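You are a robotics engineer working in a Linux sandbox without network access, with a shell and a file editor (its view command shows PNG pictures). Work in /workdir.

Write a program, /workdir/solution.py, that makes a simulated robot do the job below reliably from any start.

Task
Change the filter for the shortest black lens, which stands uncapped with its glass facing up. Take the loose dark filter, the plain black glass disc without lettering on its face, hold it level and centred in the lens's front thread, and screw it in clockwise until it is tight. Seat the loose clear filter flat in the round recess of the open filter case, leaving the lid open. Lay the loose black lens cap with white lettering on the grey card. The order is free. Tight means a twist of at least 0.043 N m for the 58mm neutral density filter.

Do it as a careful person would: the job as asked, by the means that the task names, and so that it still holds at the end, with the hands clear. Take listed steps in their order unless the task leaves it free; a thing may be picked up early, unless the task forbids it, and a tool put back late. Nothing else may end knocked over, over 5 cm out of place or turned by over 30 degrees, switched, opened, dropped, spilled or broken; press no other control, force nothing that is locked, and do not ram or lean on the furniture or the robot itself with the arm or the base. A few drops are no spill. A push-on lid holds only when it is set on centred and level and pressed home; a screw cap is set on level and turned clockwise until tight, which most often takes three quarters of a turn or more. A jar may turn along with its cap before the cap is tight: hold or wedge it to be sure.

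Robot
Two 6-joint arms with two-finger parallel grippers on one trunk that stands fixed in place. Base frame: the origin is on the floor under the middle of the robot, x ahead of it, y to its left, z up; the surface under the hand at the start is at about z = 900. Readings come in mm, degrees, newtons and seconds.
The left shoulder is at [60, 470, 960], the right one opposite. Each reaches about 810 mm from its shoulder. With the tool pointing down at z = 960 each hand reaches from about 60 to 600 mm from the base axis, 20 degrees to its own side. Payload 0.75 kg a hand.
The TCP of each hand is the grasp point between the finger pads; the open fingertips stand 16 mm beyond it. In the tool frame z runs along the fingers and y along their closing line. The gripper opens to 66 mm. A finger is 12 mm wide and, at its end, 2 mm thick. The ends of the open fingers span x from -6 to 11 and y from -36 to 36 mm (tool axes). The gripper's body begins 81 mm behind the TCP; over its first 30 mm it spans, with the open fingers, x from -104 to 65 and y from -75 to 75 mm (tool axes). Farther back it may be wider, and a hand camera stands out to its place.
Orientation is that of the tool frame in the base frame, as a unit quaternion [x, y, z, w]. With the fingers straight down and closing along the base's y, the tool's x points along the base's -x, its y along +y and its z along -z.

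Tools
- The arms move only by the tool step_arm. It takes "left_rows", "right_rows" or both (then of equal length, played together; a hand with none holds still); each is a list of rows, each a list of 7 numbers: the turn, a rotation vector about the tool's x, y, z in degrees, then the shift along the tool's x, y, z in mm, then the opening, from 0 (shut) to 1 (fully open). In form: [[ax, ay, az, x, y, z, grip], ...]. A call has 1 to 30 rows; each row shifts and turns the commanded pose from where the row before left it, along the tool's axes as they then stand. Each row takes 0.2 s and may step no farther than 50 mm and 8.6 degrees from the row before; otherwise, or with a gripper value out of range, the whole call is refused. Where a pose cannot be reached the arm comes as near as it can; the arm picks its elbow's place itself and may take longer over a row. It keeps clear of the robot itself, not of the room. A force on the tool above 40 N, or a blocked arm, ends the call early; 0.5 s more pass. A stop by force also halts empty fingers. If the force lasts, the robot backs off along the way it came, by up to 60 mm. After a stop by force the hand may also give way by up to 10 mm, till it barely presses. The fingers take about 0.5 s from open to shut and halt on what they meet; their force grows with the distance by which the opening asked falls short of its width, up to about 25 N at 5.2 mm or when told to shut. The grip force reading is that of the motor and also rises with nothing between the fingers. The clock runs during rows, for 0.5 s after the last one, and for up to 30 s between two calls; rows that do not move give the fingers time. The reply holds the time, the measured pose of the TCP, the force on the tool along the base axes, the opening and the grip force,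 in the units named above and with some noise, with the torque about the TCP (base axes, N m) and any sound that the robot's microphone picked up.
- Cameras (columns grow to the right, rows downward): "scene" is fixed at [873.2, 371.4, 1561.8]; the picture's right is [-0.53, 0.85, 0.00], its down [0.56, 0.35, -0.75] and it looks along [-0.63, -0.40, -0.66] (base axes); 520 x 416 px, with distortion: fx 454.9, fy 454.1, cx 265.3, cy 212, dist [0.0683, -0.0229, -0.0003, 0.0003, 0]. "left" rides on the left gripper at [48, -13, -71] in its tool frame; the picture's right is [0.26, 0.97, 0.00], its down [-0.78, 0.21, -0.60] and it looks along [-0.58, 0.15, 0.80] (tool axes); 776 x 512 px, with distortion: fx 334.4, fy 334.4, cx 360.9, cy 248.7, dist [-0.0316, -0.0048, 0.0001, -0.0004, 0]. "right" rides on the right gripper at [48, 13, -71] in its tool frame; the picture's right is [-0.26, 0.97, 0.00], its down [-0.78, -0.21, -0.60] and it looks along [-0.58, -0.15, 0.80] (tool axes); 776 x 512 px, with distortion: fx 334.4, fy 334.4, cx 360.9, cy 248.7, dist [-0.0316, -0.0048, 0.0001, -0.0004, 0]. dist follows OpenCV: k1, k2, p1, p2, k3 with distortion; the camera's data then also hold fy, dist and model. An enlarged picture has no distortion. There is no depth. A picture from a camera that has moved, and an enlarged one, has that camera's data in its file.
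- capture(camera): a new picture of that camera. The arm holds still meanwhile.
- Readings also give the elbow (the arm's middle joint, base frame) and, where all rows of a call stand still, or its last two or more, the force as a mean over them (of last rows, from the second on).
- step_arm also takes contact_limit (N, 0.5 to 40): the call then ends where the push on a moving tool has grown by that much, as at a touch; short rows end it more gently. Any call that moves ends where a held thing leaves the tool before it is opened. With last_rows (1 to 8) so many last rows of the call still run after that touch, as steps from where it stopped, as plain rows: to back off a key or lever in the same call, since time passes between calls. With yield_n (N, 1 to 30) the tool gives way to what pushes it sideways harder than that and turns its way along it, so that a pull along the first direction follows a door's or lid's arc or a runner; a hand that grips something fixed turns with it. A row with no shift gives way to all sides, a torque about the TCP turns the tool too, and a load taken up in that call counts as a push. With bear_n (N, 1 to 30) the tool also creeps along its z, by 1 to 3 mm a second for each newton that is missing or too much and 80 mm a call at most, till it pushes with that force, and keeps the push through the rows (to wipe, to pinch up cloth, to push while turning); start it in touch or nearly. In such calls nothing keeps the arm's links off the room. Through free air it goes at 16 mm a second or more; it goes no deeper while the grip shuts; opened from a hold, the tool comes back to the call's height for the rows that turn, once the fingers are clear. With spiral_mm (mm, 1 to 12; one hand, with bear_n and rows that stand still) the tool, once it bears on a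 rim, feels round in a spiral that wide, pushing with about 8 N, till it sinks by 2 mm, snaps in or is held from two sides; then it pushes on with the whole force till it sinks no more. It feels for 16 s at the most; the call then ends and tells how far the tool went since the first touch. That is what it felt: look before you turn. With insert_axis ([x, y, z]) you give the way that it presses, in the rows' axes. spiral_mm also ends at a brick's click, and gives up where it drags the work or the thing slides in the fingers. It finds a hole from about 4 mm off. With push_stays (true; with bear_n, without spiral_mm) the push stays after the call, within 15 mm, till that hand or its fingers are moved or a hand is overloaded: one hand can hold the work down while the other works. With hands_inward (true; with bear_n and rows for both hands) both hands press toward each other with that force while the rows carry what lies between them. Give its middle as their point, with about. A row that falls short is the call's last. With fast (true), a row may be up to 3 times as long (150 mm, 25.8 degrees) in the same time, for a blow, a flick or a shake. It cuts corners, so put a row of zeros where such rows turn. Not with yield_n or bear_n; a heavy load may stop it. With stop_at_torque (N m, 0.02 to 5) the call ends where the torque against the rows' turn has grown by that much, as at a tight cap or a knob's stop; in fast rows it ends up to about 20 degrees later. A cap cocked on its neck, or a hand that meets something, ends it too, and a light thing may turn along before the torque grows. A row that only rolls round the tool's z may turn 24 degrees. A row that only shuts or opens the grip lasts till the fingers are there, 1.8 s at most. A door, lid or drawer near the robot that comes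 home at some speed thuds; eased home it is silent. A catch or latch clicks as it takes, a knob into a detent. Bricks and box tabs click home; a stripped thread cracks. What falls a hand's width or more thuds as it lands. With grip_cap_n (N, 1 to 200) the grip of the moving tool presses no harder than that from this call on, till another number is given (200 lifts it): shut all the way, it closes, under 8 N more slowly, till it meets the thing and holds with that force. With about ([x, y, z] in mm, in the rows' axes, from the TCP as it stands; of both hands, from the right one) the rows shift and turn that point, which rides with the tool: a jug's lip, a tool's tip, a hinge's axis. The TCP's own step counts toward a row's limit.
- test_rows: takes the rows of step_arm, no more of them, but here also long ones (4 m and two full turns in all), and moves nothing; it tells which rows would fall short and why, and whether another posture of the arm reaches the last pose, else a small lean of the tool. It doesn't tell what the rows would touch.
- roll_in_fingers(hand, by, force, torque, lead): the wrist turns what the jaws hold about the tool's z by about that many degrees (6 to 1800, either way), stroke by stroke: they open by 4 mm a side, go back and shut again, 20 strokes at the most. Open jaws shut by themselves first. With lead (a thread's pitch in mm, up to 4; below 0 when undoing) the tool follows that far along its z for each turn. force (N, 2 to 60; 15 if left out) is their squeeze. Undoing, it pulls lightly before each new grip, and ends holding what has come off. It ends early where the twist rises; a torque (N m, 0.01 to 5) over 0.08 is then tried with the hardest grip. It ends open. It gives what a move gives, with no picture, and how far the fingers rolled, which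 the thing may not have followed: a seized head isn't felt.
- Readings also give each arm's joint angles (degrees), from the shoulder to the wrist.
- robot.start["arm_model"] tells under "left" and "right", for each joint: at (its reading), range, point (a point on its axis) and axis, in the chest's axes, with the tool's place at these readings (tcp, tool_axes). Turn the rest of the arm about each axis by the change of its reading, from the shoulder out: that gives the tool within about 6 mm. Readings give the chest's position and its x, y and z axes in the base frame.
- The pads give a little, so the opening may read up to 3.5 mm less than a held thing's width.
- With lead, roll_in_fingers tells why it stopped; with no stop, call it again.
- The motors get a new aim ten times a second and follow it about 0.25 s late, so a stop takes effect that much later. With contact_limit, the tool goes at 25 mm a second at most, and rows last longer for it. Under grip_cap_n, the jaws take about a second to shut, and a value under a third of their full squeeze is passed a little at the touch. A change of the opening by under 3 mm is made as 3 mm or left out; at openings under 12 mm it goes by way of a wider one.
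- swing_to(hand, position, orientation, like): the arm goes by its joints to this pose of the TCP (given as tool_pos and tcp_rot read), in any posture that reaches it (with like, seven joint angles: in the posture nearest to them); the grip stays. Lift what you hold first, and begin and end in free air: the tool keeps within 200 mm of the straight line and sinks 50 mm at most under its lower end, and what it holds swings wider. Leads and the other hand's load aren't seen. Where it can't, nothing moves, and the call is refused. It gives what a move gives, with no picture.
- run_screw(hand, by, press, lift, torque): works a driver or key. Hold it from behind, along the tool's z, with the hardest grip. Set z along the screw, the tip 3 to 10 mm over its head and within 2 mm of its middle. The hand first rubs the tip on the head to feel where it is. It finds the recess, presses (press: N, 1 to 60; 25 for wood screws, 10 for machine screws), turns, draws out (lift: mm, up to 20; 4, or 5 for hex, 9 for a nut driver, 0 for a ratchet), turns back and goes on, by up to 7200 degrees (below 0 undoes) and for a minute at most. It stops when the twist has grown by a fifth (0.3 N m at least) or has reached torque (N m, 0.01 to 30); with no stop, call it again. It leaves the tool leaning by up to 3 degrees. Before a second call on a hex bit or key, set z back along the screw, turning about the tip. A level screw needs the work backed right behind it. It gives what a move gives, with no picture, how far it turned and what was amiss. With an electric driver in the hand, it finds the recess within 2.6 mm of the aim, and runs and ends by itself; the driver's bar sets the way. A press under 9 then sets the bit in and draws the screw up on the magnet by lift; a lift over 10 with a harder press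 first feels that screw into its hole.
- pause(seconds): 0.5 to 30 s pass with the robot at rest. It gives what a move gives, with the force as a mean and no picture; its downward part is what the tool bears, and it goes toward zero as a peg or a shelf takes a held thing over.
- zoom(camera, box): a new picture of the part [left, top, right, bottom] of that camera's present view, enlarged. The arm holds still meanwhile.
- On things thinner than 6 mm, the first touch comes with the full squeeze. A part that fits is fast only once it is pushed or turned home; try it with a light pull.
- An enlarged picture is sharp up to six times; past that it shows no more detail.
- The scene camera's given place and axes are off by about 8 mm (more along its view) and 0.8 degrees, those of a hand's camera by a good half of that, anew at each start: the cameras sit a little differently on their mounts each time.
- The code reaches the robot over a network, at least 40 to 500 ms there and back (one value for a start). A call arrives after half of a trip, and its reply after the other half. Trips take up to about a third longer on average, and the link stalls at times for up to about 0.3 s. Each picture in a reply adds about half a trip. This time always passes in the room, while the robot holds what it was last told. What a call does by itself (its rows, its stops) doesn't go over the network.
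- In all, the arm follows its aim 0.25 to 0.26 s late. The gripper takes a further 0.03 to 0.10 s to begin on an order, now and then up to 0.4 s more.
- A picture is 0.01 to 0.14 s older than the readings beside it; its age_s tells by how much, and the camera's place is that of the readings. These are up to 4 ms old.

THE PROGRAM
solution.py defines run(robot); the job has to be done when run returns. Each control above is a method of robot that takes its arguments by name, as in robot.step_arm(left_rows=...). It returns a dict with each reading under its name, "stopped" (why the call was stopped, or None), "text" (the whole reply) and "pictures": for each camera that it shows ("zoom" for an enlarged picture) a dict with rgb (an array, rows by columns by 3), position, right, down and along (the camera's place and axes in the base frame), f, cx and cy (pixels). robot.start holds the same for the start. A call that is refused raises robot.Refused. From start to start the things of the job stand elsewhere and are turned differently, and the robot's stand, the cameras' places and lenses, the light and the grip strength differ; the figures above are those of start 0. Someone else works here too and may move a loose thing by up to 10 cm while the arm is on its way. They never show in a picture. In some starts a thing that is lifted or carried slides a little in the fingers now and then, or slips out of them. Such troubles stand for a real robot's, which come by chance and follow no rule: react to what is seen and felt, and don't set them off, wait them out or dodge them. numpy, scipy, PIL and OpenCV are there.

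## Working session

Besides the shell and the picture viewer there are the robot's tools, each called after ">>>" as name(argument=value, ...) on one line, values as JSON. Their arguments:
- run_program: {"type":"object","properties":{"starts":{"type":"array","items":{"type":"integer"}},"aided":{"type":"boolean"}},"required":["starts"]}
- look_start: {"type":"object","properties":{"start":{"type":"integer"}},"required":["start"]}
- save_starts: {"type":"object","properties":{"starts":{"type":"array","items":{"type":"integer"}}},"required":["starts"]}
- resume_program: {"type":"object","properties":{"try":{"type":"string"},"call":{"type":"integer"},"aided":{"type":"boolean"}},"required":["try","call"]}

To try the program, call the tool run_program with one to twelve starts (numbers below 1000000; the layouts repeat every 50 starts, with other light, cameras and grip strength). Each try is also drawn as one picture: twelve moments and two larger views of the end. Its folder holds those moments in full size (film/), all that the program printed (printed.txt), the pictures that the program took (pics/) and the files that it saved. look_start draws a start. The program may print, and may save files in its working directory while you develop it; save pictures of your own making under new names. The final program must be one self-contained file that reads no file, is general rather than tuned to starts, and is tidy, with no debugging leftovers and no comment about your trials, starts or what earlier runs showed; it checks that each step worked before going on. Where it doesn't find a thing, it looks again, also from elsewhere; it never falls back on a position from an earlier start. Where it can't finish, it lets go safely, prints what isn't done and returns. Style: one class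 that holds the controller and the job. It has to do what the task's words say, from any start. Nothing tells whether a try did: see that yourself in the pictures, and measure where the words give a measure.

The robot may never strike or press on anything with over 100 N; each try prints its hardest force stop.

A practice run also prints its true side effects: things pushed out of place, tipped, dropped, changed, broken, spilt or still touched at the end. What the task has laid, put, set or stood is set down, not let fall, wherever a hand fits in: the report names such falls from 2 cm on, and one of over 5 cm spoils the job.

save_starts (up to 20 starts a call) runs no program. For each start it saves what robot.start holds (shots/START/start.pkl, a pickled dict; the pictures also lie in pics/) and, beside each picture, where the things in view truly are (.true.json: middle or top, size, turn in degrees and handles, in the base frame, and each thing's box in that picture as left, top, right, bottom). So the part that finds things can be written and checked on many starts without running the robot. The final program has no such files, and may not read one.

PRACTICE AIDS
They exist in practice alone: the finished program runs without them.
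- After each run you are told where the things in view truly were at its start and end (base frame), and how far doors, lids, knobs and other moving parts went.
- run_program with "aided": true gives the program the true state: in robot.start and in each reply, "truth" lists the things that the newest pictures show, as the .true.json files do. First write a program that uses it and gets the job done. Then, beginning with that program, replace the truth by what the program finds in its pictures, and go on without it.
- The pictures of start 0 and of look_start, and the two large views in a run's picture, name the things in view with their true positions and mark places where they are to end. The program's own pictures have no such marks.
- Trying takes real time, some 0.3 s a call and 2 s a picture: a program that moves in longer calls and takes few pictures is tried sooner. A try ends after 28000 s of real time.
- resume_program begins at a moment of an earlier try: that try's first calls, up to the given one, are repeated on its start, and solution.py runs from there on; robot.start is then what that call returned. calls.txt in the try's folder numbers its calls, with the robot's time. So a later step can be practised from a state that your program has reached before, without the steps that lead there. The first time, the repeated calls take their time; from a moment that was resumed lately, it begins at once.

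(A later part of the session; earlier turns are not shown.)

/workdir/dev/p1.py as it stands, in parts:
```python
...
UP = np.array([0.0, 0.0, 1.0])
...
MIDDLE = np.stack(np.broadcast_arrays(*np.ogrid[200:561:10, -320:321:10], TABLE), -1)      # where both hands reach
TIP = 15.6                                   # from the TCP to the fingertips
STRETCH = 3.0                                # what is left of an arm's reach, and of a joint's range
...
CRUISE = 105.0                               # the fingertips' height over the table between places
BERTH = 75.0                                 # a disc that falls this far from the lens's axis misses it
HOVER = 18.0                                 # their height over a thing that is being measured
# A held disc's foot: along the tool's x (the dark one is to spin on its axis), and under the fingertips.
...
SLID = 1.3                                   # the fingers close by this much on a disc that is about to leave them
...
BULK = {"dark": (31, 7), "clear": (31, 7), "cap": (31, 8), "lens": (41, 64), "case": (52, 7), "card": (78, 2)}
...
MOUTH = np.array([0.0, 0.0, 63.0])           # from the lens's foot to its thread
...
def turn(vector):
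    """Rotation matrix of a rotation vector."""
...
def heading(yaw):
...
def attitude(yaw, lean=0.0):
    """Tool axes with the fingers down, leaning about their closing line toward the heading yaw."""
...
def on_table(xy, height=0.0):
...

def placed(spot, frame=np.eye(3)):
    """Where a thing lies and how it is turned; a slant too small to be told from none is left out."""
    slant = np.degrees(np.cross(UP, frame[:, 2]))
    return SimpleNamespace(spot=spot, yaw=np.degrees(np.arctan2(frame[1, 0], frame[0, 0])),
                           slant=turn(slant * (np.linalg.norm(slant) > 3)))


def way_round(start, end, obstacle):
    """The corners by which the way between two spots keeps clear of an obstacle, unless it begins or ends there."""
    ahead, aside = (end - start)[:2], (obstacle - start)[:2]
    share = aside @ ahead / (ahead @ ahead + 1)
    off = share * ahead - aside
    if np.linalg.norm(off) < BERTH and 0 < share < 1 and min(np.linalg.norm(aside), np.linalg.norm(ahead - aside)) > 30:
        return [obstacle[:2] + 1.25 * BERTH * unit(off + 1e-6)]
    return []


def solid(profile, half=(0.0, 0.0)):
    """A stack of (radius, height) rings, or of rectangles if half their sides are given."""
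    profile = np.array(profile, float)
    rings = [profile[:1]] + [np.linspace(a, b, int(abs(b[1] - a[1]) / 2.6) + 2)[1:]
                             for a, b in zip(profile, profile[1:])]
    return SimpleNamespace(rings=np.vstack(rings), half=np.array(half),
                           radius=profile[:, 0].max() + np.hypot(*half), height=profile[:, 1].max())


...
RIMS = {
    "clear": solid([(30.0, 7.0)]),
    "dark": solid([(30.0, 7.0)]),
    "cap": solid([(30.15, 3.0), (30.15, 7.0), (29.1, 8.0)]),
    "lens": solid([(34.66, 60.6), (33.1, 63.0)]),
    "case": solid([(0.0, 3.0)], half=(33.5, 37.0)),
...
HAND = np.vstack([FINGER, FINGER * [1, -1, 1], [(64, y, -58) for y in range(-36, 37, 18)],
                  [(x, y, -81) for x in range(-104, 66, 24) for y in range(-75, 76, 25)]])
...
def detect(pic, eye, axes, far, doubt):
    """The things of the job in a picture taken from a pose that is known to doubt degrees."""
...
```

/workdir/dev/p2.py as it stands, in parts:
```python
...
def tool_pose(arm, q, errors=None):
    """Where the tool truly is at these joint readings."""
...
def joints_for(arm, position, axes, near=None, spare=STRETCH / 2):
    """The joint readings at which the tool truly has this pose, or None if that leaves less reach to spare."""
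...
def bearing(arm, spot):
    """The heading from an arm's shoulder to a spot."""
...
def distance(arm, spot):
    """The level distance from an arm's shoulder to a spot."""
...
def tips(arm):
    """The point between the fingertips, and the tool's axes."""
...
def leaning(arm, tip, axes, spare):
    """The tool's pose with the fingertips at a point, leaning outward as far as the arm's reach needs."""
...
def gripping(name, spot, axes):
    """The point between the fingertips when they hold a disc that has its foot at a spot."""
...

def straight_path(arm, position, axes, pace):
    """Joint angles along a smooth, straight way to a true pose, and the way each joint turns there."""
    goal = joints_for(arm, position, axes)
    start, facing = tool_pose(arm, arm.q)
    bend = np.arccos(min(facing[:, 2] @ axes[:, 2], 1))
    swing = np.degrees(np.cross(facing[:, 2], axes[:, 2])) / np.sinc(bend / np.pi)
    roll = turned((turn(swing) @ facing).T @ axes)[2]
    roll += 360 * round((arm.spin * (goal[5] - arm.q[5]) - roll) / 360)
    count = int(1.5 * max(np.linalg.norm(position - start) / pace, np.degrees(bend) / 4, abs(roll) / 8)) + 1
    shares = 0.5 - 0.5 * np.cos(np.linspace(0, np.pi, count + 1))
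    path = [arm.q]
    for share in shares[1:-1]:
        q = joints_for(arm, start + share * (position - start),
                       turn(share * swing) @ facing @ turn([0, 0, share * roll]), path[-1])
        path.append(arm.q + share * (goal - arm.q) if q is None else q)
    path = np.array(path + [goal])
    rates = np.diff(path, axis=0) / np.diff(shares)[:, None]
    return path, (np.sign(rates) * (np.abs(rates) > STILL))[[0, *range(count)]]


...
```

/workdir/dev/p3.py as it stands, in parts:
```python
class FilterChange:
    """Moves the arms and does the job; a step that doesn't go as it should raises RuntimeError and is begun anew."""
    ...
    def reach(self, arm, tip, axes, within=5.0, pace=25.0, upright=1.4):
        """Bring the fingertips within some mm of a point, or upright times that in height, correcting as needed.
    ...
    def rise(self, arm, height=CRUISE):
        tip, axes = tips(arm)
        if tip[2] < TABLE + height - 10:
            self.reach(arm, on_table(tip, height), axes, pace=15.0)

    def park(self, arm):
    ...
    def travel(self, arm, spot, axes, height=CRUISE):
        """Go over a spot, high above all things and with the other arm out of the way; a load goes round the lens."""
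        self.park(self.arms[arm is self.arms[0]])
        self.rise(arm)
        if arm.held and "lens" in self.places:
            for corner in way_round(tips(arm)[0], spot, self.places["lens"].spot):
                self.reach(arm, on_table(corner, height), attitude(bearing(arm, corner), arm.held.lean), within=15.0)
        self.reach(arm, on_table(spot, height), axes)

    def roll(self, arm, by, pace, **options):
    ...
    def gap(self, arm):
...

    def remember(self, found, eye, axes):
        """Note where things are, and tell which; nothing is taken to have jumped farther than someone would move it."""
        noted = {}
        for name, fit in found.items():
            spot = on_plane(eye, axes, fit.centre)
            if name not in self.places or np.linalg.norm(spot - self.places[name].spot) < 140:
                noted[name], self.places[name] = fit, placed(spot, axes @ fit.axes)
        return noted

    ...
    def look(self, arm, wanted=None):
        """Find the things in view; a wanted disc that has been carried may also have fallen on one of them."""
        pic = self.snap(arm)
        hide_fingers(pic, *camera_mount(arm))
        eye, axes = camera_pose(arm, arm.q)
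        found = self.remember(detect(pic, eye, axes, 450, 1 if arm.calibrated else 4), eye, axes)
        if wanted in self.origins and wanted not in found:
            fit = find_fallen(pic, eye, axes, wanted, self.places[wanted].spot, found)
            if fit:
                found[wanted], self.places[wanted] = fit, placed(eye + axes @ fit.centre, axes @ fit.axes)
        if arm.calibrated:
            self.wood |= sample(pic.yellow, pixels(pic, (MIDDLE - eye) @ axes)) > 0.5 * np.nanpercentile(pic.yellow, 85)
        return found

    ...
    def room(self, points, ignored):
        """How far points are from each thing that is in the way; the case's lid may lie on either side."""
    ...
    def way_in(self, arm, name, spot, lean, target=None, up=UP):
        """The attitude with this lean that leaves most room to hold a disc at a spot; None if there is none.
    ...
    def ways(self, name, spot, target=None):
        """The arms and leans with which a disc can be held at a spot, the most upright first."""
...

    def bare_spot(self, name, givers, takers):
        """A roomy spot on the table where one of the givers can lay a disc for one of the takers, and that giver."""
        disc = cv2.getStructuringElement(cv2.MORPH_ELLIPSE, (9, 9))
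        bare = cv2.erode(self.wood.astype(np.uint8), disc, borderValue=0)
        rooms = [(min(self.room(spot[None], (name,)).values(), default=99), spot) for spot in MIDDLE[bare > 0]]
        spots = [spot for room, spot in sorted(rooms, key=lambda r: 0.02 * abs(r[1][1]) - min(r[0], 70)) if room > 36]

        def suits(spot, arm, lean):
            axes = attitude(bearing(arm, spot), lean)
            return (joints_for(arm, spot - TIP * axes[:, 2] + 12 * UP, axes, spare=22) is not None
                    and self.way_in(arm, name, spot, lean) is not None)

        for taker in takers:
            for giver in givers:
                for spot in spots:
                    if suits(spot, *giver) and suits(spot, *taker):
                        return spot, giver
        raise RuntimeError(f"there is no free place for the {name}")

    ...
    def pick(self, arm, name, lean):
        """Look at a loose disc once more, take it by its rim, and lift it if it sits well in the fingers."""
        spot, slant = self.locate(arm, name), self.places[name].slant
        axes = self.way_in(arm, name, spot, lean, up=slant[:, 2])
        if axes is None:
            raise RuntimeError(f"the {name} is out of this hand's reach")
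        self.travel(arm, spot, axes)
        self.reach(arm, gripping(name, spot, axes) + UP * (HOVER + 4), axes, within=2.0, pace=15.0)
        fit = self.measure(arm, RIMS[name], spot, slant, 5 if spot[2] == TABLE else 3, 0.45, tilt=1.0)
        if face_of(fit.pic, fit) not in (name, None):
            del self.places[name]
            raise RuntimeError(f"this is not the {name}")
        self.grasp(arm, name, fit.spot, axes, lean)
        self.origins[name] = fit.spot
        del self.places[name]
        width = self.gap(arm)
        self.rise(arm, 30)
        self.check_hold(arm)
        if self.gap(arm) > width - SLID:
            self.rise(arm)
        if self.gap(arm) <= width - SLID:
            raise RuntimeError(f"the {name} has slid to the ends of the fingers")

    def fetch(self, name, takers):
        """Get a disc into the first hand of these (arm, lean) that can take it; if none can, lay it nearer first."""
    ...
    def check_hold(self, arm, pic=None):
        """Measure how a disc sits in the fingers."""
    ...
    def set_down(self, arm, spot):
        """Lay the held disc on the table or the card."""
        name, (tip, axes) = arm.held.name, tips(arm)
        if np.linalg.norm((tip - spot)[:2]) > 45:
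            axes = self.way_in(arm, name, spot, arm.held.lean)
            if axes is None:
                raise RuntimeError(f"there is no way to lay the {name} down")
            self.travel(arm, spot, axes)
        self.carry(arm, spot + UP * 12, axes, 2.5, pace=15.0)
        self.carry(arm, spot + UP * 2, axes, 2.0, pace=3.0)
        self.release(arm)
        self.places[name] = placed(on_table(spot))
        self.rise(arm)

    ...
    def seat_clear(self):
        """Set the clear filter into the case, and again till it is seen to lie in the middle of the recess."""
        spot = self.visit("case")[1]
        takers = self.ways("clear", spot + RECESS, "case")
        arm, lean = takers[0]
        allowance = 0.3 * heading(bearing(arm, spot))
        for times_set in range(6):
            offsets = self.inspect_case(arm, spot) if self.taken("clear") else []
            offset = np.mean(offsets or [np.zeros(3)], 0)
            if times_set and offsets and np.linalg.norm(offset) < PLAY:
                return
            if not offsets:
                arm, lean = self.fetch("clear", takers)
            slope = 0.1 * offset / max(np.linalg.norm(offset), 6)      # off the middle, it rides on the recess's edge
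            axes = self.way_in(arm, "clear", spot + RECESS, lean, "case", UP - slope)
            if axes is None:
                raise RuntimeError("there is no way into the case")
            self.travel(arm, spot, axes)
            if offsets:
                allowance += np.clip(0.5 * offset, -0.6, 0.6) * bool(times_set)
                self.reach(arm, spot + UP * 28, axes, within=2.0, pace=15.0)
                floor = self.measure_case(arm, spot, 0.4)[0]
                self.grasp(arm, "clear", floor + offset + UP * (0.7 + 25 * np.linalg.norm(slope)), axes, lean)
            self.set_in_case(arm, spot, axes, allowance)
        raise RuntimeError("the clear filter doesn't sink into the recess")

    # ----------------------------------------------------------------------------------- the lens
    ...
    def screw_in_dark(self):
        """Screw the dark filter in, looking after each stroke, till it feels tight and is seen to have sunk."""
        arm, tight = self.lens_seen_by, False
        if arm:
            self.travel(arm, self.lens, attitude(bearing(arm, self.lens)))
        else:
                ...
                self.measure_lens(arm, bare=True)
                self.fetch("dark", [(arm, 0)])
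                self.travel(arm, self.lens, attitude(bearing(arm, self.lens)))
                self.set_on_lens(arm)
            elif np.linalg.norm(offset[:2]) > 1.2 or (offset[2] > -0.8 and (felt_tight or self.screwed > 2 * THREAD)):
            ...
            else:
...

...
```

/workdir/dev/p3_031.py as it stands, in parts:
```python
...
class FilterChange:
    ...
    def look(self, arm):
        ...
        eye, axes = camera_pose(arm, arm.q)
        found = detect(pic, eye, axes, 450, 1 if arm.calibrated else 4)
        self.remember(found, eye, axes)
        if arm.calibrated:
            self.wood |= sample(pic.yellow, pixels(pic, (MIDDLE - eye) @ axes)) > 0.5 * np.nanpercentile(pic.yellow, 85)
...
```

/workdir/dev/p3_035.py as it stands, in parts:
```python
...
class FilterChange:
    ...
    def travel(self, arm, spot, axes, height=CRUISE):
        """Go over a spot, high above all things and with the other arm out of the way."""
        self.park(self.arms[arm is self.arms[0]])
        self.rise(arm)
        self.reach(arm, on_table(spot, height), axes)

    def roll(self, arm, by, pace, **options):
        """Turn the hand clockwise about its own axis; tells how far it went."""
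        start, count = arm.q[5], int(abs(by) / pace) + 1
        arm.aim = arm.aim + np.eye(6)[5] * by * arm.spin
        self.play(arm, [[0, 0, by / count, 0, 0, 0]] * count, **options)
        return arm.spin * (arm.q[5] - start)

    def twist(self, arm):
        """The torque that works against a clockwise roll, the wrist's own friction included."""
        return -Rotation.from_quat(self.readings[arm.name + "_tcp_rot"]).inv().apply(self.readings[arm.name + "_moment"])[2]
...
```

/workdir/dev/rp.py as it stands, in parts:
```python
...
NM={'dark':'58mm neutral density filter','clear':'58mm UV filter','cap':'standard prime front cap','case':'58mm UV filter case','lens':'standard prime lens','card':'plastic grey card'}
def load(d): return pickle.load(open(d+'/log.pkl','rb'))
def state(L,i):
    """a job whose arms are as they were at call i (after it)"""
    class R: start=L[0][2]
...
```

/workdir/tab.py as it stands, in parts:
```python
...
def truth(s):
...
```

```bash
cd /workdir; cat dev/spy.py; cat dev/mk.sh; cat dev/drop.py; cat dev/rp.py; cat dev/plan.py; cat dev/tr.sh dev/brief.sh; cat dev/mkres.py
```

```text
# ---- dev only
import pickle, functools, time as _time
np.set_printoptions(suppress=True,linewidth=200,precision=2)
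NM={'dark':'58mm neutral density filter','clear':'58mm UV filter','cap':'standard prime front cap','case':'58mm UV filter case','lens':'standard prime lens','card':'plastic grey card'}
class Spy:
    def __init__(s,r): s.r=r; s.start=r.start; s.Refused=r.Refused; s.log=[('start',None,r.start,None)]; s.job=None; s.stack=[]; s.truth={}; s.lines=[]; s.see(r.start)
    def see(s,o):
        for t in o.get('truth',[]):
            for n in NM:
                if t['name']==NM[n] and 'centre' in t: s.truth[n]=t
    def __getattr__(s,n):
        def f(**k):
            out=getattr(s.r,n)(**k); s.see(out); j=s.job
            s.log.append((n,k,out,dict(tag=list(s.stack),errors={a.name:a.errors.copy() for a in j.arms},q={a.name:a.q.copy() for a in j.arms},trim={a.name:a.trim.copy() for a in j.arms},aim={a.name:a.aim for a in j.arms},truth=dict(s.truth)) if j else None)); return out
        return f
    def say(s,*a): s.lines.append('%3d t%4.0f '%(len(s.log)-1,s.job.readings['time_s'])+' '.join(str(x) for x in a))
    def save(s): pickle.dump(s.log,open('log.pkl','wb')); open('trace.txt','w').write('\n'.join(s.lines)+'\n')
def _short(x):
    if isinstance(x,SimpleNamespace): return getattr(x,'name',None) or ([k for k in RIMS if RIMS[k] is x]+['shape'])[0] if not hasattr(x,'share') else 'fit %s up %s sh %.2f'%(x.spot,np.degrees(x.up[:2]),x.share)
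    if isinstance(x,np.ndarray): return str(x.round(1)) if x.ndim==1 else str(x.round(2).tolist()) if x.shape==(2,3) else ''
    if isinstance(x,dict): return ','.join(x)
    if isinstance(x,(tuple,list)): return ' '.join(_short(y) for y in x)
    return '' if x is None else '%.4g'%x if isinstance(x,float) else str(x)[:60]
def _state(j,a):
    t,A=tips(a); r=j.readings
    return 'tip %s tilt %s q5 %.0f gap %s Fz %s tw %.3f'%(t.round(1),np.degrees(A[:2,2]).round(1),a.q[5],r[a.name+'_finger_gap'],r[a.name+'_wrist_force'][2],j.twist(a))
def _tr(spy,*names):
    return ' '.join('%s%s/%d/%d/%s'%(n,[int(v) for v in t['centre'][:2]],t['yaw'],t['tilt'],int(t['foot_top_z'][0])) for n in names for t in [spy.truth.get(n)] if t)
def _wrap(name):
    f=getattr(FilterChange,name)
    @functools.wraps(f)
    def g(j,*a,**k):
        spy=j.robot; spy.stack.append(name); n0=len(spy.log); out='!'
        try:
            out=f(j,*a,**k); return out
        except Exception as e:
            out='!! %s'%e; raise
        finally:
            spy.stack.pop(); arm=a[0] if a and hasattr(a[0],'spin') else None; extra=''
            if name in ('shut','release','touch_down','roll','carry','grasp') : extra=_state(j,arm)
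            if name in ('roll','release'): extra+=' '+_tr(spy,'lens','dark') if 'screw_in_dark' in spy.stack else ''
            if name=='check_hold' and arm.held: extra='foot %s'%arm.held.foot
            if name=='survey': extra=str(arm.errors.round(1))
            if name=='measure' : extra=_tr(spy,*[n for n in NM if n in spy.truth and np.linalg.norm(np.subtract(spy.truth[n]['centre'],a[2])[:2])<40])
            if name in ("run_in","tighten"): extra=str(j.screwed)
            spy.say(' '*len(spy.stack)+name,*[_short(x) for x in a[:3]],'[%d]'%(len(spy.log)-n0),'->',out[:150] if isinstance(out,str) else _short(out),extra)
    setattr(FilterChange,name,g)
for _n in 'fetch shut release roll carry grasp check_hold survey measure look locate pick set_down bare_spot lay_cap seat_clear set_on_lens inspect_dark inspect_case set_in_case run_in tighten take_off_lens lower screw_in_dark'.split(): _wrap(_n)
def run(robot):
    spy=Spy(robot); j=FilterChange(spy); spy.job=j
    try: j.run()
    finally: spy.save()
cd /workdir/dev; cat p1.py p2.py p3.py "$@" > ../solution.py; python3 -c "import ast;ast.parse(open('/workdir/solution.py').read())"


# ---- dev only: induced drops
_travel, _recover = FilterChange.travel, FilterChange.recover
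PLAN = {'cap': ['dark'], 'clear': ['case', 'case', 'case', 'lid', 'card'], 'dark': ['lens']}
def recover(j):
    j.recovering = True
    try: _recover(j)
    finally: j.recovering = False
def travel(j, arm, spot, axes, height=CRUISE):
    if not hasattr(j, 'rng'):
        j.rng = np.random.default_rng(int(abs(j.robot.start['left_tool_pos'][0]) * 1000) + SEED); j.left = dict(cap=0, clear=3, dark=2)
    if arm.held and not j.recovering and j.left[arm.held.name] > 0:
        name = arm.held.name
        for _ in range(20):
            on = j.rng.choice(PLAN[name]); way = heading(j.rng.uniform(0, 360))
            if on == 'lid':
                t = j.robot.truth['case']; base = j.places['case'].spot + 76 * heading(t['yaw'] + LIDYAW); r = j.rng.uniform(0, 40)
            elif on not in j.places: continue
            else:
                base = j.places[on].spot; r = j.rng.uniform(*{'lens': (2, 22), 'case': (3, 45), 'card': (30, 75)}.get(on, (10, 55)))
            to = base + r * way
            try: a = j.ways(name, to + UP * 70)
            except Setback: continue
            if not any(x is arm and l <= 12 for x, l in a): continue
            j.left[name] -= 1
            _travel(j, arm, to, attitude(bearing(arm, to), arm.held.lean), 90 if on == 'lens' and name == 'dark' else CRUISE)
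            arm.grip = 1.0; j.play(arm, np.zeros((4, 6))); arm.grip = 0.0
            j.play(arm, np.zeros((5, 6)))
            j.robot.capture(camera=arm.name)
            j.robot.say('DROP', name, 'on', on, round(r), _tr(j.robot, name))
            raise Setback('induced slip')
    _travel(j, arm, spot, axes, height)
FilterChange.travel, FilterChange.recover = travel, recover
SEED, LIDYAW = 0, -90
class Done(Exception): pass
def run_in(j, arm):
    j.release(arm); j.rise(arm); raise Done()
FilterChange.run_in = run_in
def run(robot):
    spy = Spy(robot); j = FilterChange(spy); spy.job = j
    try:
        j.look_at_scene(robot.start["pictures"]["scene"], ("lens", "case", "card"))
        for step in (j.calibrate_arms, j.lay_cap, j.seat_clear, j.screw_in_dark):
            for _ in range(12):
                try:
                    j.recover(); step(); break
                except (Setback, robot.Refused, np.linalg.LinAlgError) as e:
                    print(step.__name__, e)
                    if 'to be found' in str(e): break
    except Done: pass
    finally: spy.save()
import pickle,sys,numpy as np
exec(open('/workdir/dev/p1.py').read()+open('/workdir/dev/p2.py').read()+open('/workdir/dev/p3.py').read())
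np.set_printoptions(suppress=True,linewidth=220,precision=2)
NM={'dark':'58mm neutral density filter','clear':'58mm UV filter','cap':'standard prime front cap','case':'58mm UV filter case','lens':'standard prime lens','card':'plastic grey card'}
def load(d): return pickle.load(open(d+'/log.pkl','rb'))
def state(L,i):
    """a job whose arms are as they were at call i (after it)"""
    class R: start=L[0][2]
    j=FilterChange(R)
    x=L[min(i+1,len(L)-1)][3]
    for a in j.arms:
        a.errors=L[i][3]['errors'][a.name]; a.q=x['q'][a.name]; a.calibrated=bool(np.any(a.errors))
    return j
def pic_of(L,i):
    o=L[i][2]['pictures']; return picture(list(o.values())[0]),list(o.values())[0]['rgb']
exec(open('/workdir/dev/rp.py').read())
sys.path.insert(0,'/workdir'); from tab import truth
import time
for s in range(50):
    class R: start=pickle.load(open('/workdir/shots/%d/start.pkl'%s,'rb'))
    j=FilterChange(R); th=truth(s); t0=time.time()
    if NM['case'] not in th: continue
    for n in NM: j.places[n]=SimpleNamespace(spot=on_table(th[NM[n]]['centre']),yaw=th[NM[n]]['yaw'])
    j.wood=MIDDLE[...,0]>th[NM['lens']]['centre'][0]-145
    out='%2d'%s
    for name,tgt in (('cap','card'),('clear','case'),('dark','lens')):
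        try:
            T=j.places[tgt].spot+UP*RIMS[tgt].height; spot=j.places[name].spot
            takers=[(j.nearest_arm('lens'),0)] if name=='dark' else j.ways(name,T,tgt)
            able=[(a,l) for a,l in takers if j.way_in(a,name,spot,l) is not None]
            if able: out+=' | %s %s%d'%(name,able[0][0].name[0],able[0][1])
            else:
                b,g=j.bare_spot(name,j.ways(name,spot),takers); able=[(a,l) for a,l in takers if j.way_in(a,name,b,l) is not None]
                out+=' | %s %s%d via %s %s%d'%(name,g[0].name[0],g[1],b[:2].astype(int),able[0][0].name[0],able[0][1])
            j.places[name].spot=on_table(T)
        except Setback as e: out+=' | %s FAIL %s'%(name,e)
    print(out,'%.1fs'%(time.time()-t0))
# tr.sh run start from to : compact trace
awk -v a=$3 -v b=$4 '$1>=a && $1<=b' /workdir/runs/$1_start$2/trace.txt | grep -v "^ *[0-9]* t *[0-9]* *\(look\|grasp\)" | sed 's/  */ /g; s/\[ /[/g; s/\. \]/]/g' | cut -c1-${5:-190}
# brief.sh run starts... : setbacks + end state
r=$1; shift
for s in "$@"; do echo "== $s"; grep -h "!!" /workdir/runs/${r}_start$s/trace.txt | awk '{ if ($1!=p) print; p=$1 }' | sed 's/  */ /g; s/\[ /[/g' | cut -c1-190
grep -h "inspect_case\|inspect_dark\|tighten\|run_in\|take_off" /workdir/runs/${r}_start$s/trace.txt | sed 's/.*\(inspect_case\|inspect_dark\|tighten\|run_in\|take_off\).*->/\1/; s/  */ /g; s/\[ /[/g; s/inspect_//; s/\(\.[0-9]\)[0-9]*/\1/g' | tr '\n' ';'; echo
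grep -B4 "tighten" /workdir/runs/${r}_start$s/trace.txt | grep roll | sed 's/.*tw \([-0-9.]*\).*/\1/' | tr '\n' ' '
python3 - <<F
import pickle
L=pickle.load(open('/workdir/runs/${r}_start$s/log.pkl','rb')); t=L[-1][3]['truth']
print({n:(t[n]['tilt'],t[n]['foot_top_z']) for n in ('clear','cap','dark','lens') if n in t})
F
done
import pickle,sys,zlib,base64,numpy as np
L=pickle.load(open(sys.argv[1]+'/log.pkl','rb')); i=int(sys.argv[2]); x=L[i+1][3]
st={k:v for k,v in L[0][2].items() if k not in('truth','text')}
st['pictures']={c:dict(p,rgb=0*p['rgb']) for c,p in st['pictures'].items()}
blob=base64.b64encode(zlib.compress(pickle.dumps(dict(start=st,errors=x['errors'],trim=x['trim'],aim=x['aim'])))).decode()
open('/workdir/dev/res.py','w').write('''

def resumed(robot):
    import pickle,zlib,base64
    S=pickle.loads(zlib.decompress(base64.b64decode("%s")))
    spy=Spy(robot); spy.start=S['start']; spy.log=[('start',None,S['start'],None)]; j=FilterChange(spy); spy.job=j
    for a in j.arms: a.errors=S['errors'][a.name]; a.calibrated=True; a.trim=S['trim'][a.name]; a.aim=S['aim'][a.name]; a.parked=True
    j.note(robot.start); return j,spy
'''%blob)
```

```bash
cd /workdir; cat tab.py; python3 - <<'F'
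import sys; sys.path.insert(0,'/workdir')
from tab import truth
import collections, numpy as np
D=collections.defaultdict(list)
for s in range(50):
    th=truth(s)
    for n,t in th.items():
        if 'centre' in t: D[n].append((s,*t['centre'][:2],*t.get('foot_top_z',[0,0]),*t.get('size',[0,0,0])[:3]))
for n,v in D.items():
    v=np.array(v,float); print('%-38s n=%2d x %4d..%4d y %4d..%4d top %4d..%4d size'%(n,len(v),v[:,1].min(),v[:,1].max(),v[:,2].min(),v[:,2].max(),v[:,4].min(),v[:,4].max()),v[0,5:])
F
```

```text
import json,pickle,glob,numpy as np
def truth(s):
    th={}
    for c in ['scene','left','right']:
        for t in json.load(open(f'/workdir/shots/{s}/pics/000_{c}.true.json'))['things']:
            if 'top' in t: th[t['name']+' top']=t
            else: th.setdefault(t['name'],t)
    return th
if __name__=='__main__':
  names=set()
  for s in range(60):
    th=truth(s); names|=set(th)
    f=lambda n: ('%4d %4d'%tuple(th[n]['centre'][:2]) if n in th else '   ?    ?')
    y=lambda n: ('%4d'%th[n]['yaw'] if n in th else '   ?')
    print('%2d'%s,'lens',f('standard prime lens'),'nd',f('58mm neutral density filter'),'cap',f('standard prime front cap'),'card',f('plastic grey card'),y('plastic grey card'),'uv',f('58mm UV filter'),'case',f('58mm UV filter case'),y('58mm UV filter case'),th['standard prime lens']['foot_top_z'])
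  print(names)
standard prime lens                    n=50 x  380.. 430 y -220..  80 top  963.. 963 size [74. 74. 55.]
58mm UV filter                         n=50 x  372.. 443 y    0.. 279 top  907.. 907 size [60. 60.  7.]
standard prime front cap               n=50 x  270.. 525 y -345.. -76 top  908.. 908 size [60. 60.  8.]
plastic grey card                      n=50 x  399.. 619 y -152.. 178 top  902.. 902 size [130. 100.   2.]
standard lens focus ring               n=50 x  380.. 430 y -220..  80 top    0..   0 size [0. 0. 0.]
standard prime rear cap                n=50 x  380.. 430 y -220..  80 top  914.. 914 size [67. 67. 14.]
58mm neutral density filter            n=50 x  450.. 500 y -320.. -20 top  907.. 907 size [60. 60.  7.]
58mm UV filter case lid                n=49 x  273.. 609 y   43.. 421 top    0..   0 size [0. 0. 0.]
58mm UV filter case                    n=49 x  311.. 572 y  100.. 446 top  907.. 907 size [71. 78.  7.]
58mm neutral density filter case lid   n=36 x  650.. 700 y -327..-127 top    0..   0 size [0. 0. 0.]
58mm neutral density filter case       n=34 x  652.. 702 y -326..-126 top  927.. 927 size [71. 78.  7.]
77mm polarizing filter case lid        n= 4 x  711.. 711 y -255..-205 top    0..   0 size [0. 0. 0.]
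77mm polarizer ring                    n= 3 x  711.. 711 y -255..-205 top    0..   0 size [0. 0. 0.]
77mm polarizing filter                 n= 3 x  712.. 712 y -255..-205 top  929.. 929 size [79. 79.  5.]
standard prime focus switch            n= 1 x  385.. 385 y -158..-158 top    0..   0 size [0. 0. 0.]
77mm polarizing filter case            n= 1 x  713.. 713 y -255..-255 top  928.. 928 size [90. 97.  7.]
```

View /workdir/start0/pics/000_scene.png

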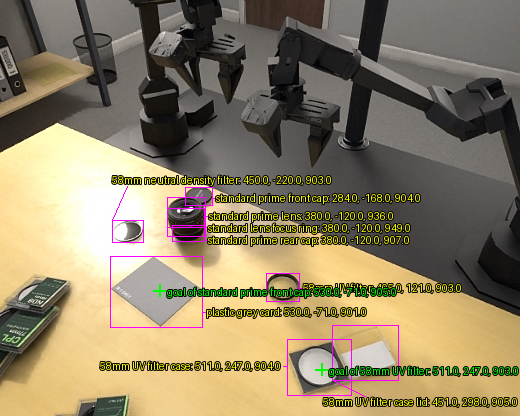

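```bash
cd /workdir; cat > dev/zerr.py <<'F'
exec(open('/workdir/dev/rp.py').read())
import glob
rows=[]
for d in sorted(glob.glob('/workdir/runs/04[012]_start*')):
    L=load(d); j=state(L,1)
    for i in range(1,len(L)-1):
        n,k,o,x=L[i]
        if n!='step_arm': continue
        name='left' if 'left_rows' in k else 'right'; R=np.array(k[name+'_rows'])
        if np.linalg.norm(R[:,3:6],axis=1).sum()<60 or R[0,6]>0: continue
        a=[a for a in j.arms if a.name==name][0]; a.errors=x['errors'][name]
        a.q=x['q'][name]; t0=tips(a)[0]; a.q=L[i+1][3]['q'][name]; t1=tips(a)[0]
        if abs(t0[2]-1005)<11 and abs(t1[2]-1005)<15: rows.append((t0[2]-1005,t1[2]-1005,np.linalg.norm(t1-t0),distance(a,t1)-distance(a,t0),distance(a,t1)))
rows=np.array(rows); print(len(rows)); print(np.percentile(rows,[0,5,50,95,100],axis=0)); print(rows[np.argsort(rows[:,1])[:8]])
sys.path.insert(0,'/workdir'); from tab import truth
D=[]
for s in range(50):
    th=truth(s); c=lambda n: np.array(th[NM[n]]['centre'][:2],float)
    D.append([np.linalg.norm(c(n)-c('lens')) for n in ('cap','card','clear','dark')]+[np.linalg.norm(c('case')-c('lens')) if NM['case'] in th else 300])
print(np.percentile(D,[0,10,50,100],axis=0))
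F
python3 dev/zerr.py
```

```text
101
[[  -3.27   -2.17   14.69 -204.21  322.58]
 [  -1.7    -1.23  106.49 -111.28  392.54]
 [   0.42    0.57  158.31   30.49  514.01]
 [   1.97    2.5   268.89  162.89  642.53]
 [   4.65    3.02  313.93  229.03  667.65]]
[[   0.89   -2.17   72.14  -26.09  417.43]
 [   2.24   -1.81  212.66 -113.09  445.38]
 [   0.35   -1.75  103.16  -57.93  556.57]
 [   0.84   -1.66  175.62  -36.23  483.35]
 [  -0.47   -1.28  121.86    7.12  482.29]
 [   1.71   -1.23  127.64  -75.36  541.28]
 [   1.16   -1.18   68.83  -21.17  528.6 ]
 [   1.86   -1.1   120.86   12.92  544.51]]
[[ 87.   123.47 175.01 122.07 248.71]
 [108.31 154.54 186.37 122.07 299.94]
 [172.09 236.37 204.93 122.07 381.28]
 [279.33 284.01 250.02 122.07 489.18]]
```

```bash
cd /workdir
python3 - <<'F'
import re
def sub(path, old, new, n=1):
    s=open(path).read(); assert s.count(old)==n, (path, old, s.count(old)); open(path,'w').write(s.replace(old,new))
p1,p2,p3=['/workdir/dev/p%d.py'%i for i in (1,2,3)]
sub(p1,'''BERTH = 75.0                                 # a disc that falls this far from the lens's axis misses it
''','''LOW = 26.0                                   # their height while they carry a disc, which then can't fall far
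''')
sub(p1,'''def placed(spot, frame=np.eye(3)):
    """Where a thing lies and how it is turned; a slant too small to be told from none is left out."""
    slant = np.degrees(np.cross(UP, frame[:, 2]))
    return SimpleNamespace(spot=spot, yaw=np.degrees(np.arctan2(frame[1, 0], frame[0, 0])),
''','''def placed(spot, frame=np.eye(3), by=None):
    """Where a thing lies, how it is turned and which arm saw it; a slant too small to be told from none is left out."""
    slant = np.degrees(np.cross(UP, frame[:, 2]))
    return SimpleNamespace(spot=spot, by=by, yaw=np.degrees(np.arctan2(frame[1, 0], frame[0, 0])),
''')
s=open(p1).read(); a=s.index('def way_round'); b=s.index('def solid'); open(p1,'w').write(s[:a]+s[b:])

sub(p2,'''def straight_path(arm, position, axes, pace):
    """Joint angles along a smooth, straight way to a true pose, and the way each joint turns there."""
    goal = joints_for(arm, position, axes)
    start, facing = tool_pose(arm, arm.q)
''','''def straight_path(arm, first, position, axes, pace):
    """Joint angles along a smooth, straight way from the first ones to a true pose, and the way each joint turns."""
    goal = joints_for(arm, position, axes)
    start, facing = tool_pose(arm, first)
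''')
sub(p2,'(goal[5] - arm.q[5])','(goal[5] - first[5])')
sub(p2,'path = [arm.q]','path = [first]')
sub(p2,'path.append(arm.q + share * (goal - arm.q) if','path.append(first + share * (goal - first) if')

sub(p3,'straight_path(arm, position, axes, pace)','straight_path(arm, arm.q, position, axes, pace)')
sub(p3,'TABLE + height - 10:','TABLE + height - 5:')
sub(p3,'''        """Go over a spot, high above all things and with the other arm out of the way; a load goes round the lens."""
        self.park(self.arms[arm is self.arms[0]])
        self.rise(arm)
        if arm.held and "lens" in self.places:
            for corner in way_round(tips(arm)[0], spot, self.places["lens"].spot):
                self.reach(arm, on_table(corner, height), attitude(bearing(arm, corner), arm.held.lean), within=15.0)
        self.reach(arm, on_table(spot, height), axes)
''','''        """Go over a spot, high above all things and with the other arm out of the way."""
        self.park(self.arms[arm is self.arms[0]])
        self.rise(arm, min(height, CRUISE))
        self.reach(arm, on_table(spot, height), axes)

    def bring(self, arm, spot, axes):
        """Take the held disc over a spot, just above the table wherever the lens leaves a way."""
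        self.rise(arm, LOW)
        stops = self.low_way(arm, spot, axes) if "lens" in self.places else []
        for stop in stops:
            self.reach(arm, *stop)
        if not stops:
            self.travel(arm, spot, axes)
''')
sub(p3,'''    def remember(self, found, eye, axes):''','''    def remember(self, found, eye, axes, by=None):''')
sub(p3,'placed(spot, axes @ fit.axes)','placed(spot, axes @ fit.axes, by)')
sub(p3,'''        found = self.remember(detect(pic, eye, axes, 450, 1 if arm.calibrated else 4), eye, axes)
''','''        found = detect(pic, eye, axes, 450, 1 if arm.calibrated else 4)
        found = self.remember(found, eye, axes, arm if arm.calibrated else None)
''')
sub(p3,'''    def bare_spot(self, name, givers, takers):
        """A roomy spot on the table where one of the givers can lay a disc for one of the takers, and that giver."""
        disc = cv2.getStructuringElement(cv2.MORPH_ELLIPSE, (9, 9))
        bare = cv2.erode(self.wood.astype(np.uint8), disc, borderValue=0)
        rooms = [(min(self.room(spot[None], (name,)).values(), default=99), spot) for spot in MIDDLE[bare > 0]]
''','''    def bare(self, step=1):
        """Spots, step cm apart, round which the table's top has been seen for more than a disc's width."""
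        disc = cv2.getStructuringElement(cv2.MORPH_ELLIPSE, (9, 9))
        return MIDDLE[::step, ::step][cv2.erode(self.wood.astype(np.uint8), disc, borderValue=0)[::step, ::step] > 0]

    def low_way(self, arm, spot, axes):
        """The stops on the shortest low way to a spot that keeps the hand and its disc off the lens; [] if none does.

        The arms don't quite agree on where things are, so a lens that the other one saw gets a wider berth.
        """
        berth = 12 if self.places["lens"].by is arm else 45
        disc = [arm.held.foot + TIP * UP + arm.held.frame @ (30 * heading(a)) for a in range(0, 360, 20)]
        body, start = np.vstack([HAND, disc]), tips(arm)[0]

        def clear(stops):
            path = [arm.q]
            for tip, facing in stops:
                if joints_for(arm, tip - TIP * facing[:, 2], facing, spare=25) is None:
                    return False
                path = straight_path(arm, path[-1], tip - TIP * facing[:, 2], facing, 25.0)[0]
                positions, facings = tool_pose(arm, path)
                if self.room((positions[:, None] + body @ facings.mT).reshape(-1, 3), ())["lens"] < berth:
                    return False
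            return True

        corners = sorted(self.bare(3), key=lambda corner: np.linalg.norm([corner - start, corner - spot], axis=1).sum())
        turns = [[]] + [[(on_table(corner, LOW), attitude(bearing(arm, corner), arm.held.lean))] for corner in corners]
        return next(filter(clear, (stops + [(on_table(spot, LOW), axes)] for stops in turns)), [])

    def bare_spot(self, name, givers, takers):
        """A roomy spot on the table where one of the givers can lay a disc for one of the takers, and that giver."""
        rooms = [(min(self.room(spot[None], (name,)).values(), default=99), spot) for spot in self.bare()]
''')
sub(p3,'''        self.rise(arm, 30)
        self.check_hold(arm)
        if self.gap(arm) > width - SLID:
            self.rise(arm)
        if''','''        self.rise(arm, LOW)
        self.check_hold(arm)
        if''')
sub(p3,'''there is no way to lay the {name} down")
            self.travel(arm, spot, axes)''','''there is no way to lay the {name} down")
            self.bring(arm, spot, axes)''')
sub(p3,'''            self.travel(arm, spot, axes)
            if offsets:
                allowance''','''            if offsets:
                self.travel(arm, spot, axes)
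                allowance''')
sub(p3,'''np.linalg.norm(slope)), axes, lean)
''','''np.linalg.norm(slope)), axes, lean)
            else:
                self.bring(arm, spot, axes)
''')
sub(p3,'''                self.fetch("dark", [(arm, 0)])
                self.travel(arm, self.lens, attitude(bearing(arm, self.lens)))
''','''                self.fetch("dark", [(arm, 0)])
                self.travel(arm, self.lens, tips(arm)[1], MOUTH[2] + HOVER + 4)
''')
F
python3 -c "import numpy; print(numpy.__version__)"
cat > dev/plan.py <<'F'
exec(open('/workdir/dev/rp.py').read())
sys.path.insert(0,'/workdir'); from tab import truth
import time
SURE=len(sys.argv)<2
def route(j,arm,lean,name,spot,T,tgt=None):
    a0=j.way_in(arm,name,spot,lean); a1=j.way_in(arm,name,T,lean,tgt)
    tip=gripping(name,spot,a0); arm.held=SimpleNamespace(name=name,lean=lean,foot=(spot-tip)@a0,frame=a0.T)
    arm.q=joints_for(arm,*leaning(arm,on_table(tip,LOW),a0,25)); j.places['lens'].by=arm if SURE else None
    keep=j.places.pop(name); t0=time.time(); st=j.low_way(arm,T,a1); j.places[name]=keep
    return '%s%d:%s'%(arm.name[0],lean,['HIGH(%.1fs)'%(time.time()-t0),'ok','by%s(%.1fs)'%(st[0][0][:2].astype(int) if st else 0,time.time()-t0)][len(st)])
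for s in range(50):
    class R: start=pickle.load(open('/workdir/shots/%d/start.pkl'%s,'rb'))
    j=FilterChange(R); th=truth(s); t0=time.time()
    if NM['case'] not in th: continue
    for n in NM: j.places[n]=placed(on_table(th[NM[n]]['centre']),turn([0,0,th[NM[n]]['yaw']]))
    j.wood=MIDDLE[...,0]>th[NM['lens']]['centre'][0]-145
    for n in NM: j.wood&=np.linalg.norm(MIDDLE-j.places[n].spot,axis=-1)>BULK[n][0]*(0.85 if n=='card' else 1)
    out='%2d'%s
    for name,tgt in (('cap','card'),('clear','case')):
        try:
            T=j.places[tgt].spot+UP*RIMS[tgt].height; spot=j.places[name].spot
            takers=j.ways(name,T,tgt); out+=' | '+name
            able=[(a,l) for a,l in takers if j.way_in(a,name,spot,l) is not None]
            if not able:
                b,g=j.bare_spot(name,j.ways(name,spot),takers); able=[(a,l) for a,l in takers if j.way_in(a,name,b,l) is not None]
                out+=' '+route(j,*g,name,spot,b)+' via %s'%b[:2].astype(int); spot=b
            out+=' '+route(j,*able[0],name,spot,T,tgt)
            j.places[name].spot=on_table(T)
        except RuntimeError as e: out+=' | %s FAIL %s'%(name,e)
    print(out)
F
python3 dev/plan.py
```

```text
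2.3.5
 0 | cap r20:HIGH(0.4s) | clear l0:ok
 1 | cap r0:ok via [280  30] l24:HIGH(0.5s) | clear l0:ok
 2 | cap r0:by[ 350 -110](0.1s) via [330   0] l24:ok | clear l0:ok
 3 | cap r0:ok via [280  30] l16:by[470 100](0.0s) | clear l0:ok
 4 | cap r8:HIGH(0.2s) | clear l0:ok
 5 | cap r0:ok via [280  30] l12:by[320  70](0.1s) | clear l0:ok
 6 | cap r0:HIGH(0.4s) via [280   0] l16:HIGH(0.3s) | clear l0:ok
 7 | cap r12:HIGH(0.1s) | clear l12:ok via [330   0] l0:ok
 8 | cap r0:by[ 320 -110](0.1s) via [280  30] l20:ok | clear l0:ok
 9 | cap r16:HIGH(0.2s) | clear l0:ok
10 | cap r0:HIGH(0.1s) via [330   0] l24:ok | clear l0:ok
11 | cap r0:HIGH(0.3s) via [330   0] l28:ok | clear l0:ok
12 | cap r20:HIGH(0.3s) | clear l0:HIGH(0.3s)
13 | cap r0:by[ 320 -110](0.1s) via [280  30] l20:by[470 100](0.0s) | clear l0:ok
14 | cap r20:HIGH(0.4s) | clear l0:ok
15 | cap r0:HIGH(0.2s) via [280   0] l16:ok | clear l0:ok
16 | cap r0:by[290 -80](0.1s) via [280  30] l16:ok | clear l0:ok
17 | cap r0:ok via [280  30] l28:by[380  70](0.1s) | clear l0:ok
18 | cap r0:HIGH(0.3s) via [280   0] l20:ok | clear l0:ok
19 | cap r0:by[ 320 -110](0.1s) via [280  30] l20:by[380  70](0.0s) | clear l0:ok
20 | cap r0:HIGH(0.3s) via [280   0] l20:ok | clear l4:HIGH(0.3s)
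21 | cap r20:HIGH(0.3s) | clear l0:ok
22 | cap r0:by[290 -80](0.1s) via [280  30] l24:by[410 100](0.1s) | clear l0:ok
23 | cap r0:ok via [280   0] l16:ok | clear l0:ok
24 | cap r0:by[ 320 -110](0.1s) via [280  30] l20:by[380  70](0.0s) | clear l0:ok
25 | cap r28:by[ 500 -230](0.3s) | clear l0:ok
26 | cap r0:by[ 320 -110](0.1s) via [280  30] l12:ok | clear l0:ok
27 | cap l28:HIGH(0.8s) | clear l0:ok
28 | cap r32:by[290  10](0.7s) | clear l8:ok
29 | cap r0:HIGH(0.3s) via [280   0] l16:ok | clear l0:ok
30 | cap r0:ok via [280  30] l24:HIGH(0.4s) | clear l0:ok
32 | cap r0:by[ 320 -110](0.1s) via [280  30] l16:ok | clear l0:ok
33 | cap r16:HIGH(0.3s) | clear l0:ok
34 | cap r0:by[ 320 -110](0.1s) via [280  30] l8:ok | clear l0:ok
35 | cap l28:by[320 -50](0.1s) | clear l0:ok
36 | cap r0:by[ 320 -110](0.1s) via [280  30] l24:by[470 100](0.0s) | clear l0:ok
37 | cap r20:HIGH(0.5s) | clear l0:ok
38 | cap l28:by[380  10](0.1s) | clear l0:ok
39 | cap r20:HIGH(0.3s) | clear l0:ok
40 | cap r0:HIGH(0.2s) via [280   0] l28:ok | clear l0:ok
41 | cap r0:by[ 320 -170](0.2s) via [280   0] l28:ok | clear l0:ok
42 | cap r20:HIGH(0.1s) | clear l8:ok
43 | cap r0:by[ 320 -110](0.1s) via [280  30] l28:by[380  70](0.1s) | clear l0:ok
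44 | cap l28:HIGH(0.8s) | clear l0:ok
45 | cap r0:by[ 350 -260](0.2s) via [280   0] l16:ok | clear l0:ok
46 | cap r0:HIGH(0.3s) via [280   0] l28:ok | clear l0:ok
47 | cap r16:HIGH(0.2s) | clear l8:ok
48 | cap r24:HIGH(0.7s) | clear l0:ok
49 | cap r0:HIGH(0.2s) via [280   0] l24:ok | clear l0:ok
```

```bash
cd /workdir; python3 - <<'F'
def sub(path, old, new, n=1):
    s=open(path).read(); assert s.count(old)==n, (path, old, s.count(old)); open(path,'w').write(s.replace(old,new))
p3='/workdir/dev/p3.py'
sub(p3,'''                if joints_for(arm, tip - TIP * facing[:, 2], facing, spare=25) is None:
                    return False
                path = straight_path(arm, path[-1], tip - TIP * facing[:, 2], facing, 25.0)[0]
''','''                if joints_for(arm, tip - TIP * facing[:, 2], facing, spare=STRETCH) is None:
                    return False
                path = straight_path(arm, path[-1], *leaning(arm, tip, facing, 25), 25.0)[0]
''')
F
python3 dev/plan.py | grep HIGH; python3 - <<'F'
import sys; sys.path.insert(0,'/workdir')
from tab import truth
for s in (0,1,4,6,7,9,10,11,12,15,18,20,27,44,48):
    th=truth(s); print(s,*[(n,[int(v) for v in th[m]['centre'][:2]]) for n,m in (('lens','standard prime lens'),('cap','standard prime front cap'),('card','plastic grey card'))])
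F
```

```text
 0 | cap r20:HIGH(0.4s) | clear l0:ok
 4 | cap r8:HIGH(0.3s) | clear l0:ok
 6 | cap r0:HIGH(0.5s) via [280   0] l16:ok | clear l0:ok
 7 | cap r12:HIGH(0.2s) | clear l12:ok via [330   0] l0:ok
 9 | cap r16:HIGH(0.3s) | clear l0:ok
10 | cap r0:HIGH(0.1s) via [330   0] l24:ok | clear l0:ok
11 | cap r0:HIGH(0.3s) via [330   0] l28:ok | clear l0:ok
12 | cap r20:HIGH(0.3s) | clear l0:ok
14 | cap r20:HIGH(0.8s) | clear l0:ok
15 | cap r0:HIGH(0.4s) via [280   0] l16:ok | clear l0:ok
18 | cap r0:HIGH(0.4s) via [280   0] l20:ok | clear l0:ok
20 | cap r0:HIGH(0.5s) via [280   0] l20:ok | clear l4:ok
21 | cap r20:HIGH(0.4s) | clear l0:ok
27 | cap l28:HIGH(0.9s) | clear l0:ok
29 | cap r0:HIGH(0.5s) via [280   0] l16:ok | clear l0:ok
33 | cap r16:HIGH(0.4s) | clear l0:ok
37 | cap r20:HIGH(0.6s) | clear l0:ok
39 | cap r20:HIGH(0.4s) | clear l0:ok
40 | cap r0:HIGH(0.3s) via [280   0] l28:ok | clear l0:ok
42 | cap r20:HIGH(0.2s) | clear l8:ok
44 | cap l28:HIGH(0.9s) | clear l0:ok
46 | cap r0:HIGH(0.4s) via [280   0] l28:ok | clear l0:ok
47 | cap r16:HIGH(0.3s) | clear l8:ok
48 | cap r24:HIGH(0.8s) | clear l0:ok
49 | cap r0:HIGH(0.4s) via [280   0] l24:ok | clear l0:ok
0 ('lens', [380, -120]) ('cap', [284, -168]) ('card', [530, -71])
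1 ('lens', [380, -20]) ('cap', [306, -247]) ('card', [597, 111])
4 ('lens', [380, -120]) ('cap', [283, -305]) ('card', [399, 2])
6 ('lens', [380, -120]) ('cap', [451, -327]) ('card', [522, 65])
7 ('lens', [430, -170]) ('cap', [326, -211]) ('card', [563, -152])
9 ('lens', [380, -120]) ('cap', [290, -253]) ('card', [513, -56])
10 ('lens', [430, -120]) ('cap', [325, -225]) ('card', [575, 98])
11 ('lens', [430, -120]) ('cap', [525, -309]) ('card', [592, 94])
12 ('lens', [380, -120]) ('cap', [280, -238]) ('card', [530, -56])
15 ('lens', [380, -120]) ('cap', [326, -294]) ('card', [533, 85])
18 ('lens', [380, -120]) ('cap', [301, -319]) ('card', [528, 52])
20 ('lens', [380, -120]) ('cap', [399, -315]) ('card', [557, 91])
27 ('lens', [380, -20]) ('cap', [302, -126]) ('card', [616, 138])
44 ('lens', [380, 80]) ('cap', [289, -141]) ('card', [613, 160])
48 ('lens', [380, -220]) ('cap', [319, -326]) ('card', [609, -143])
```

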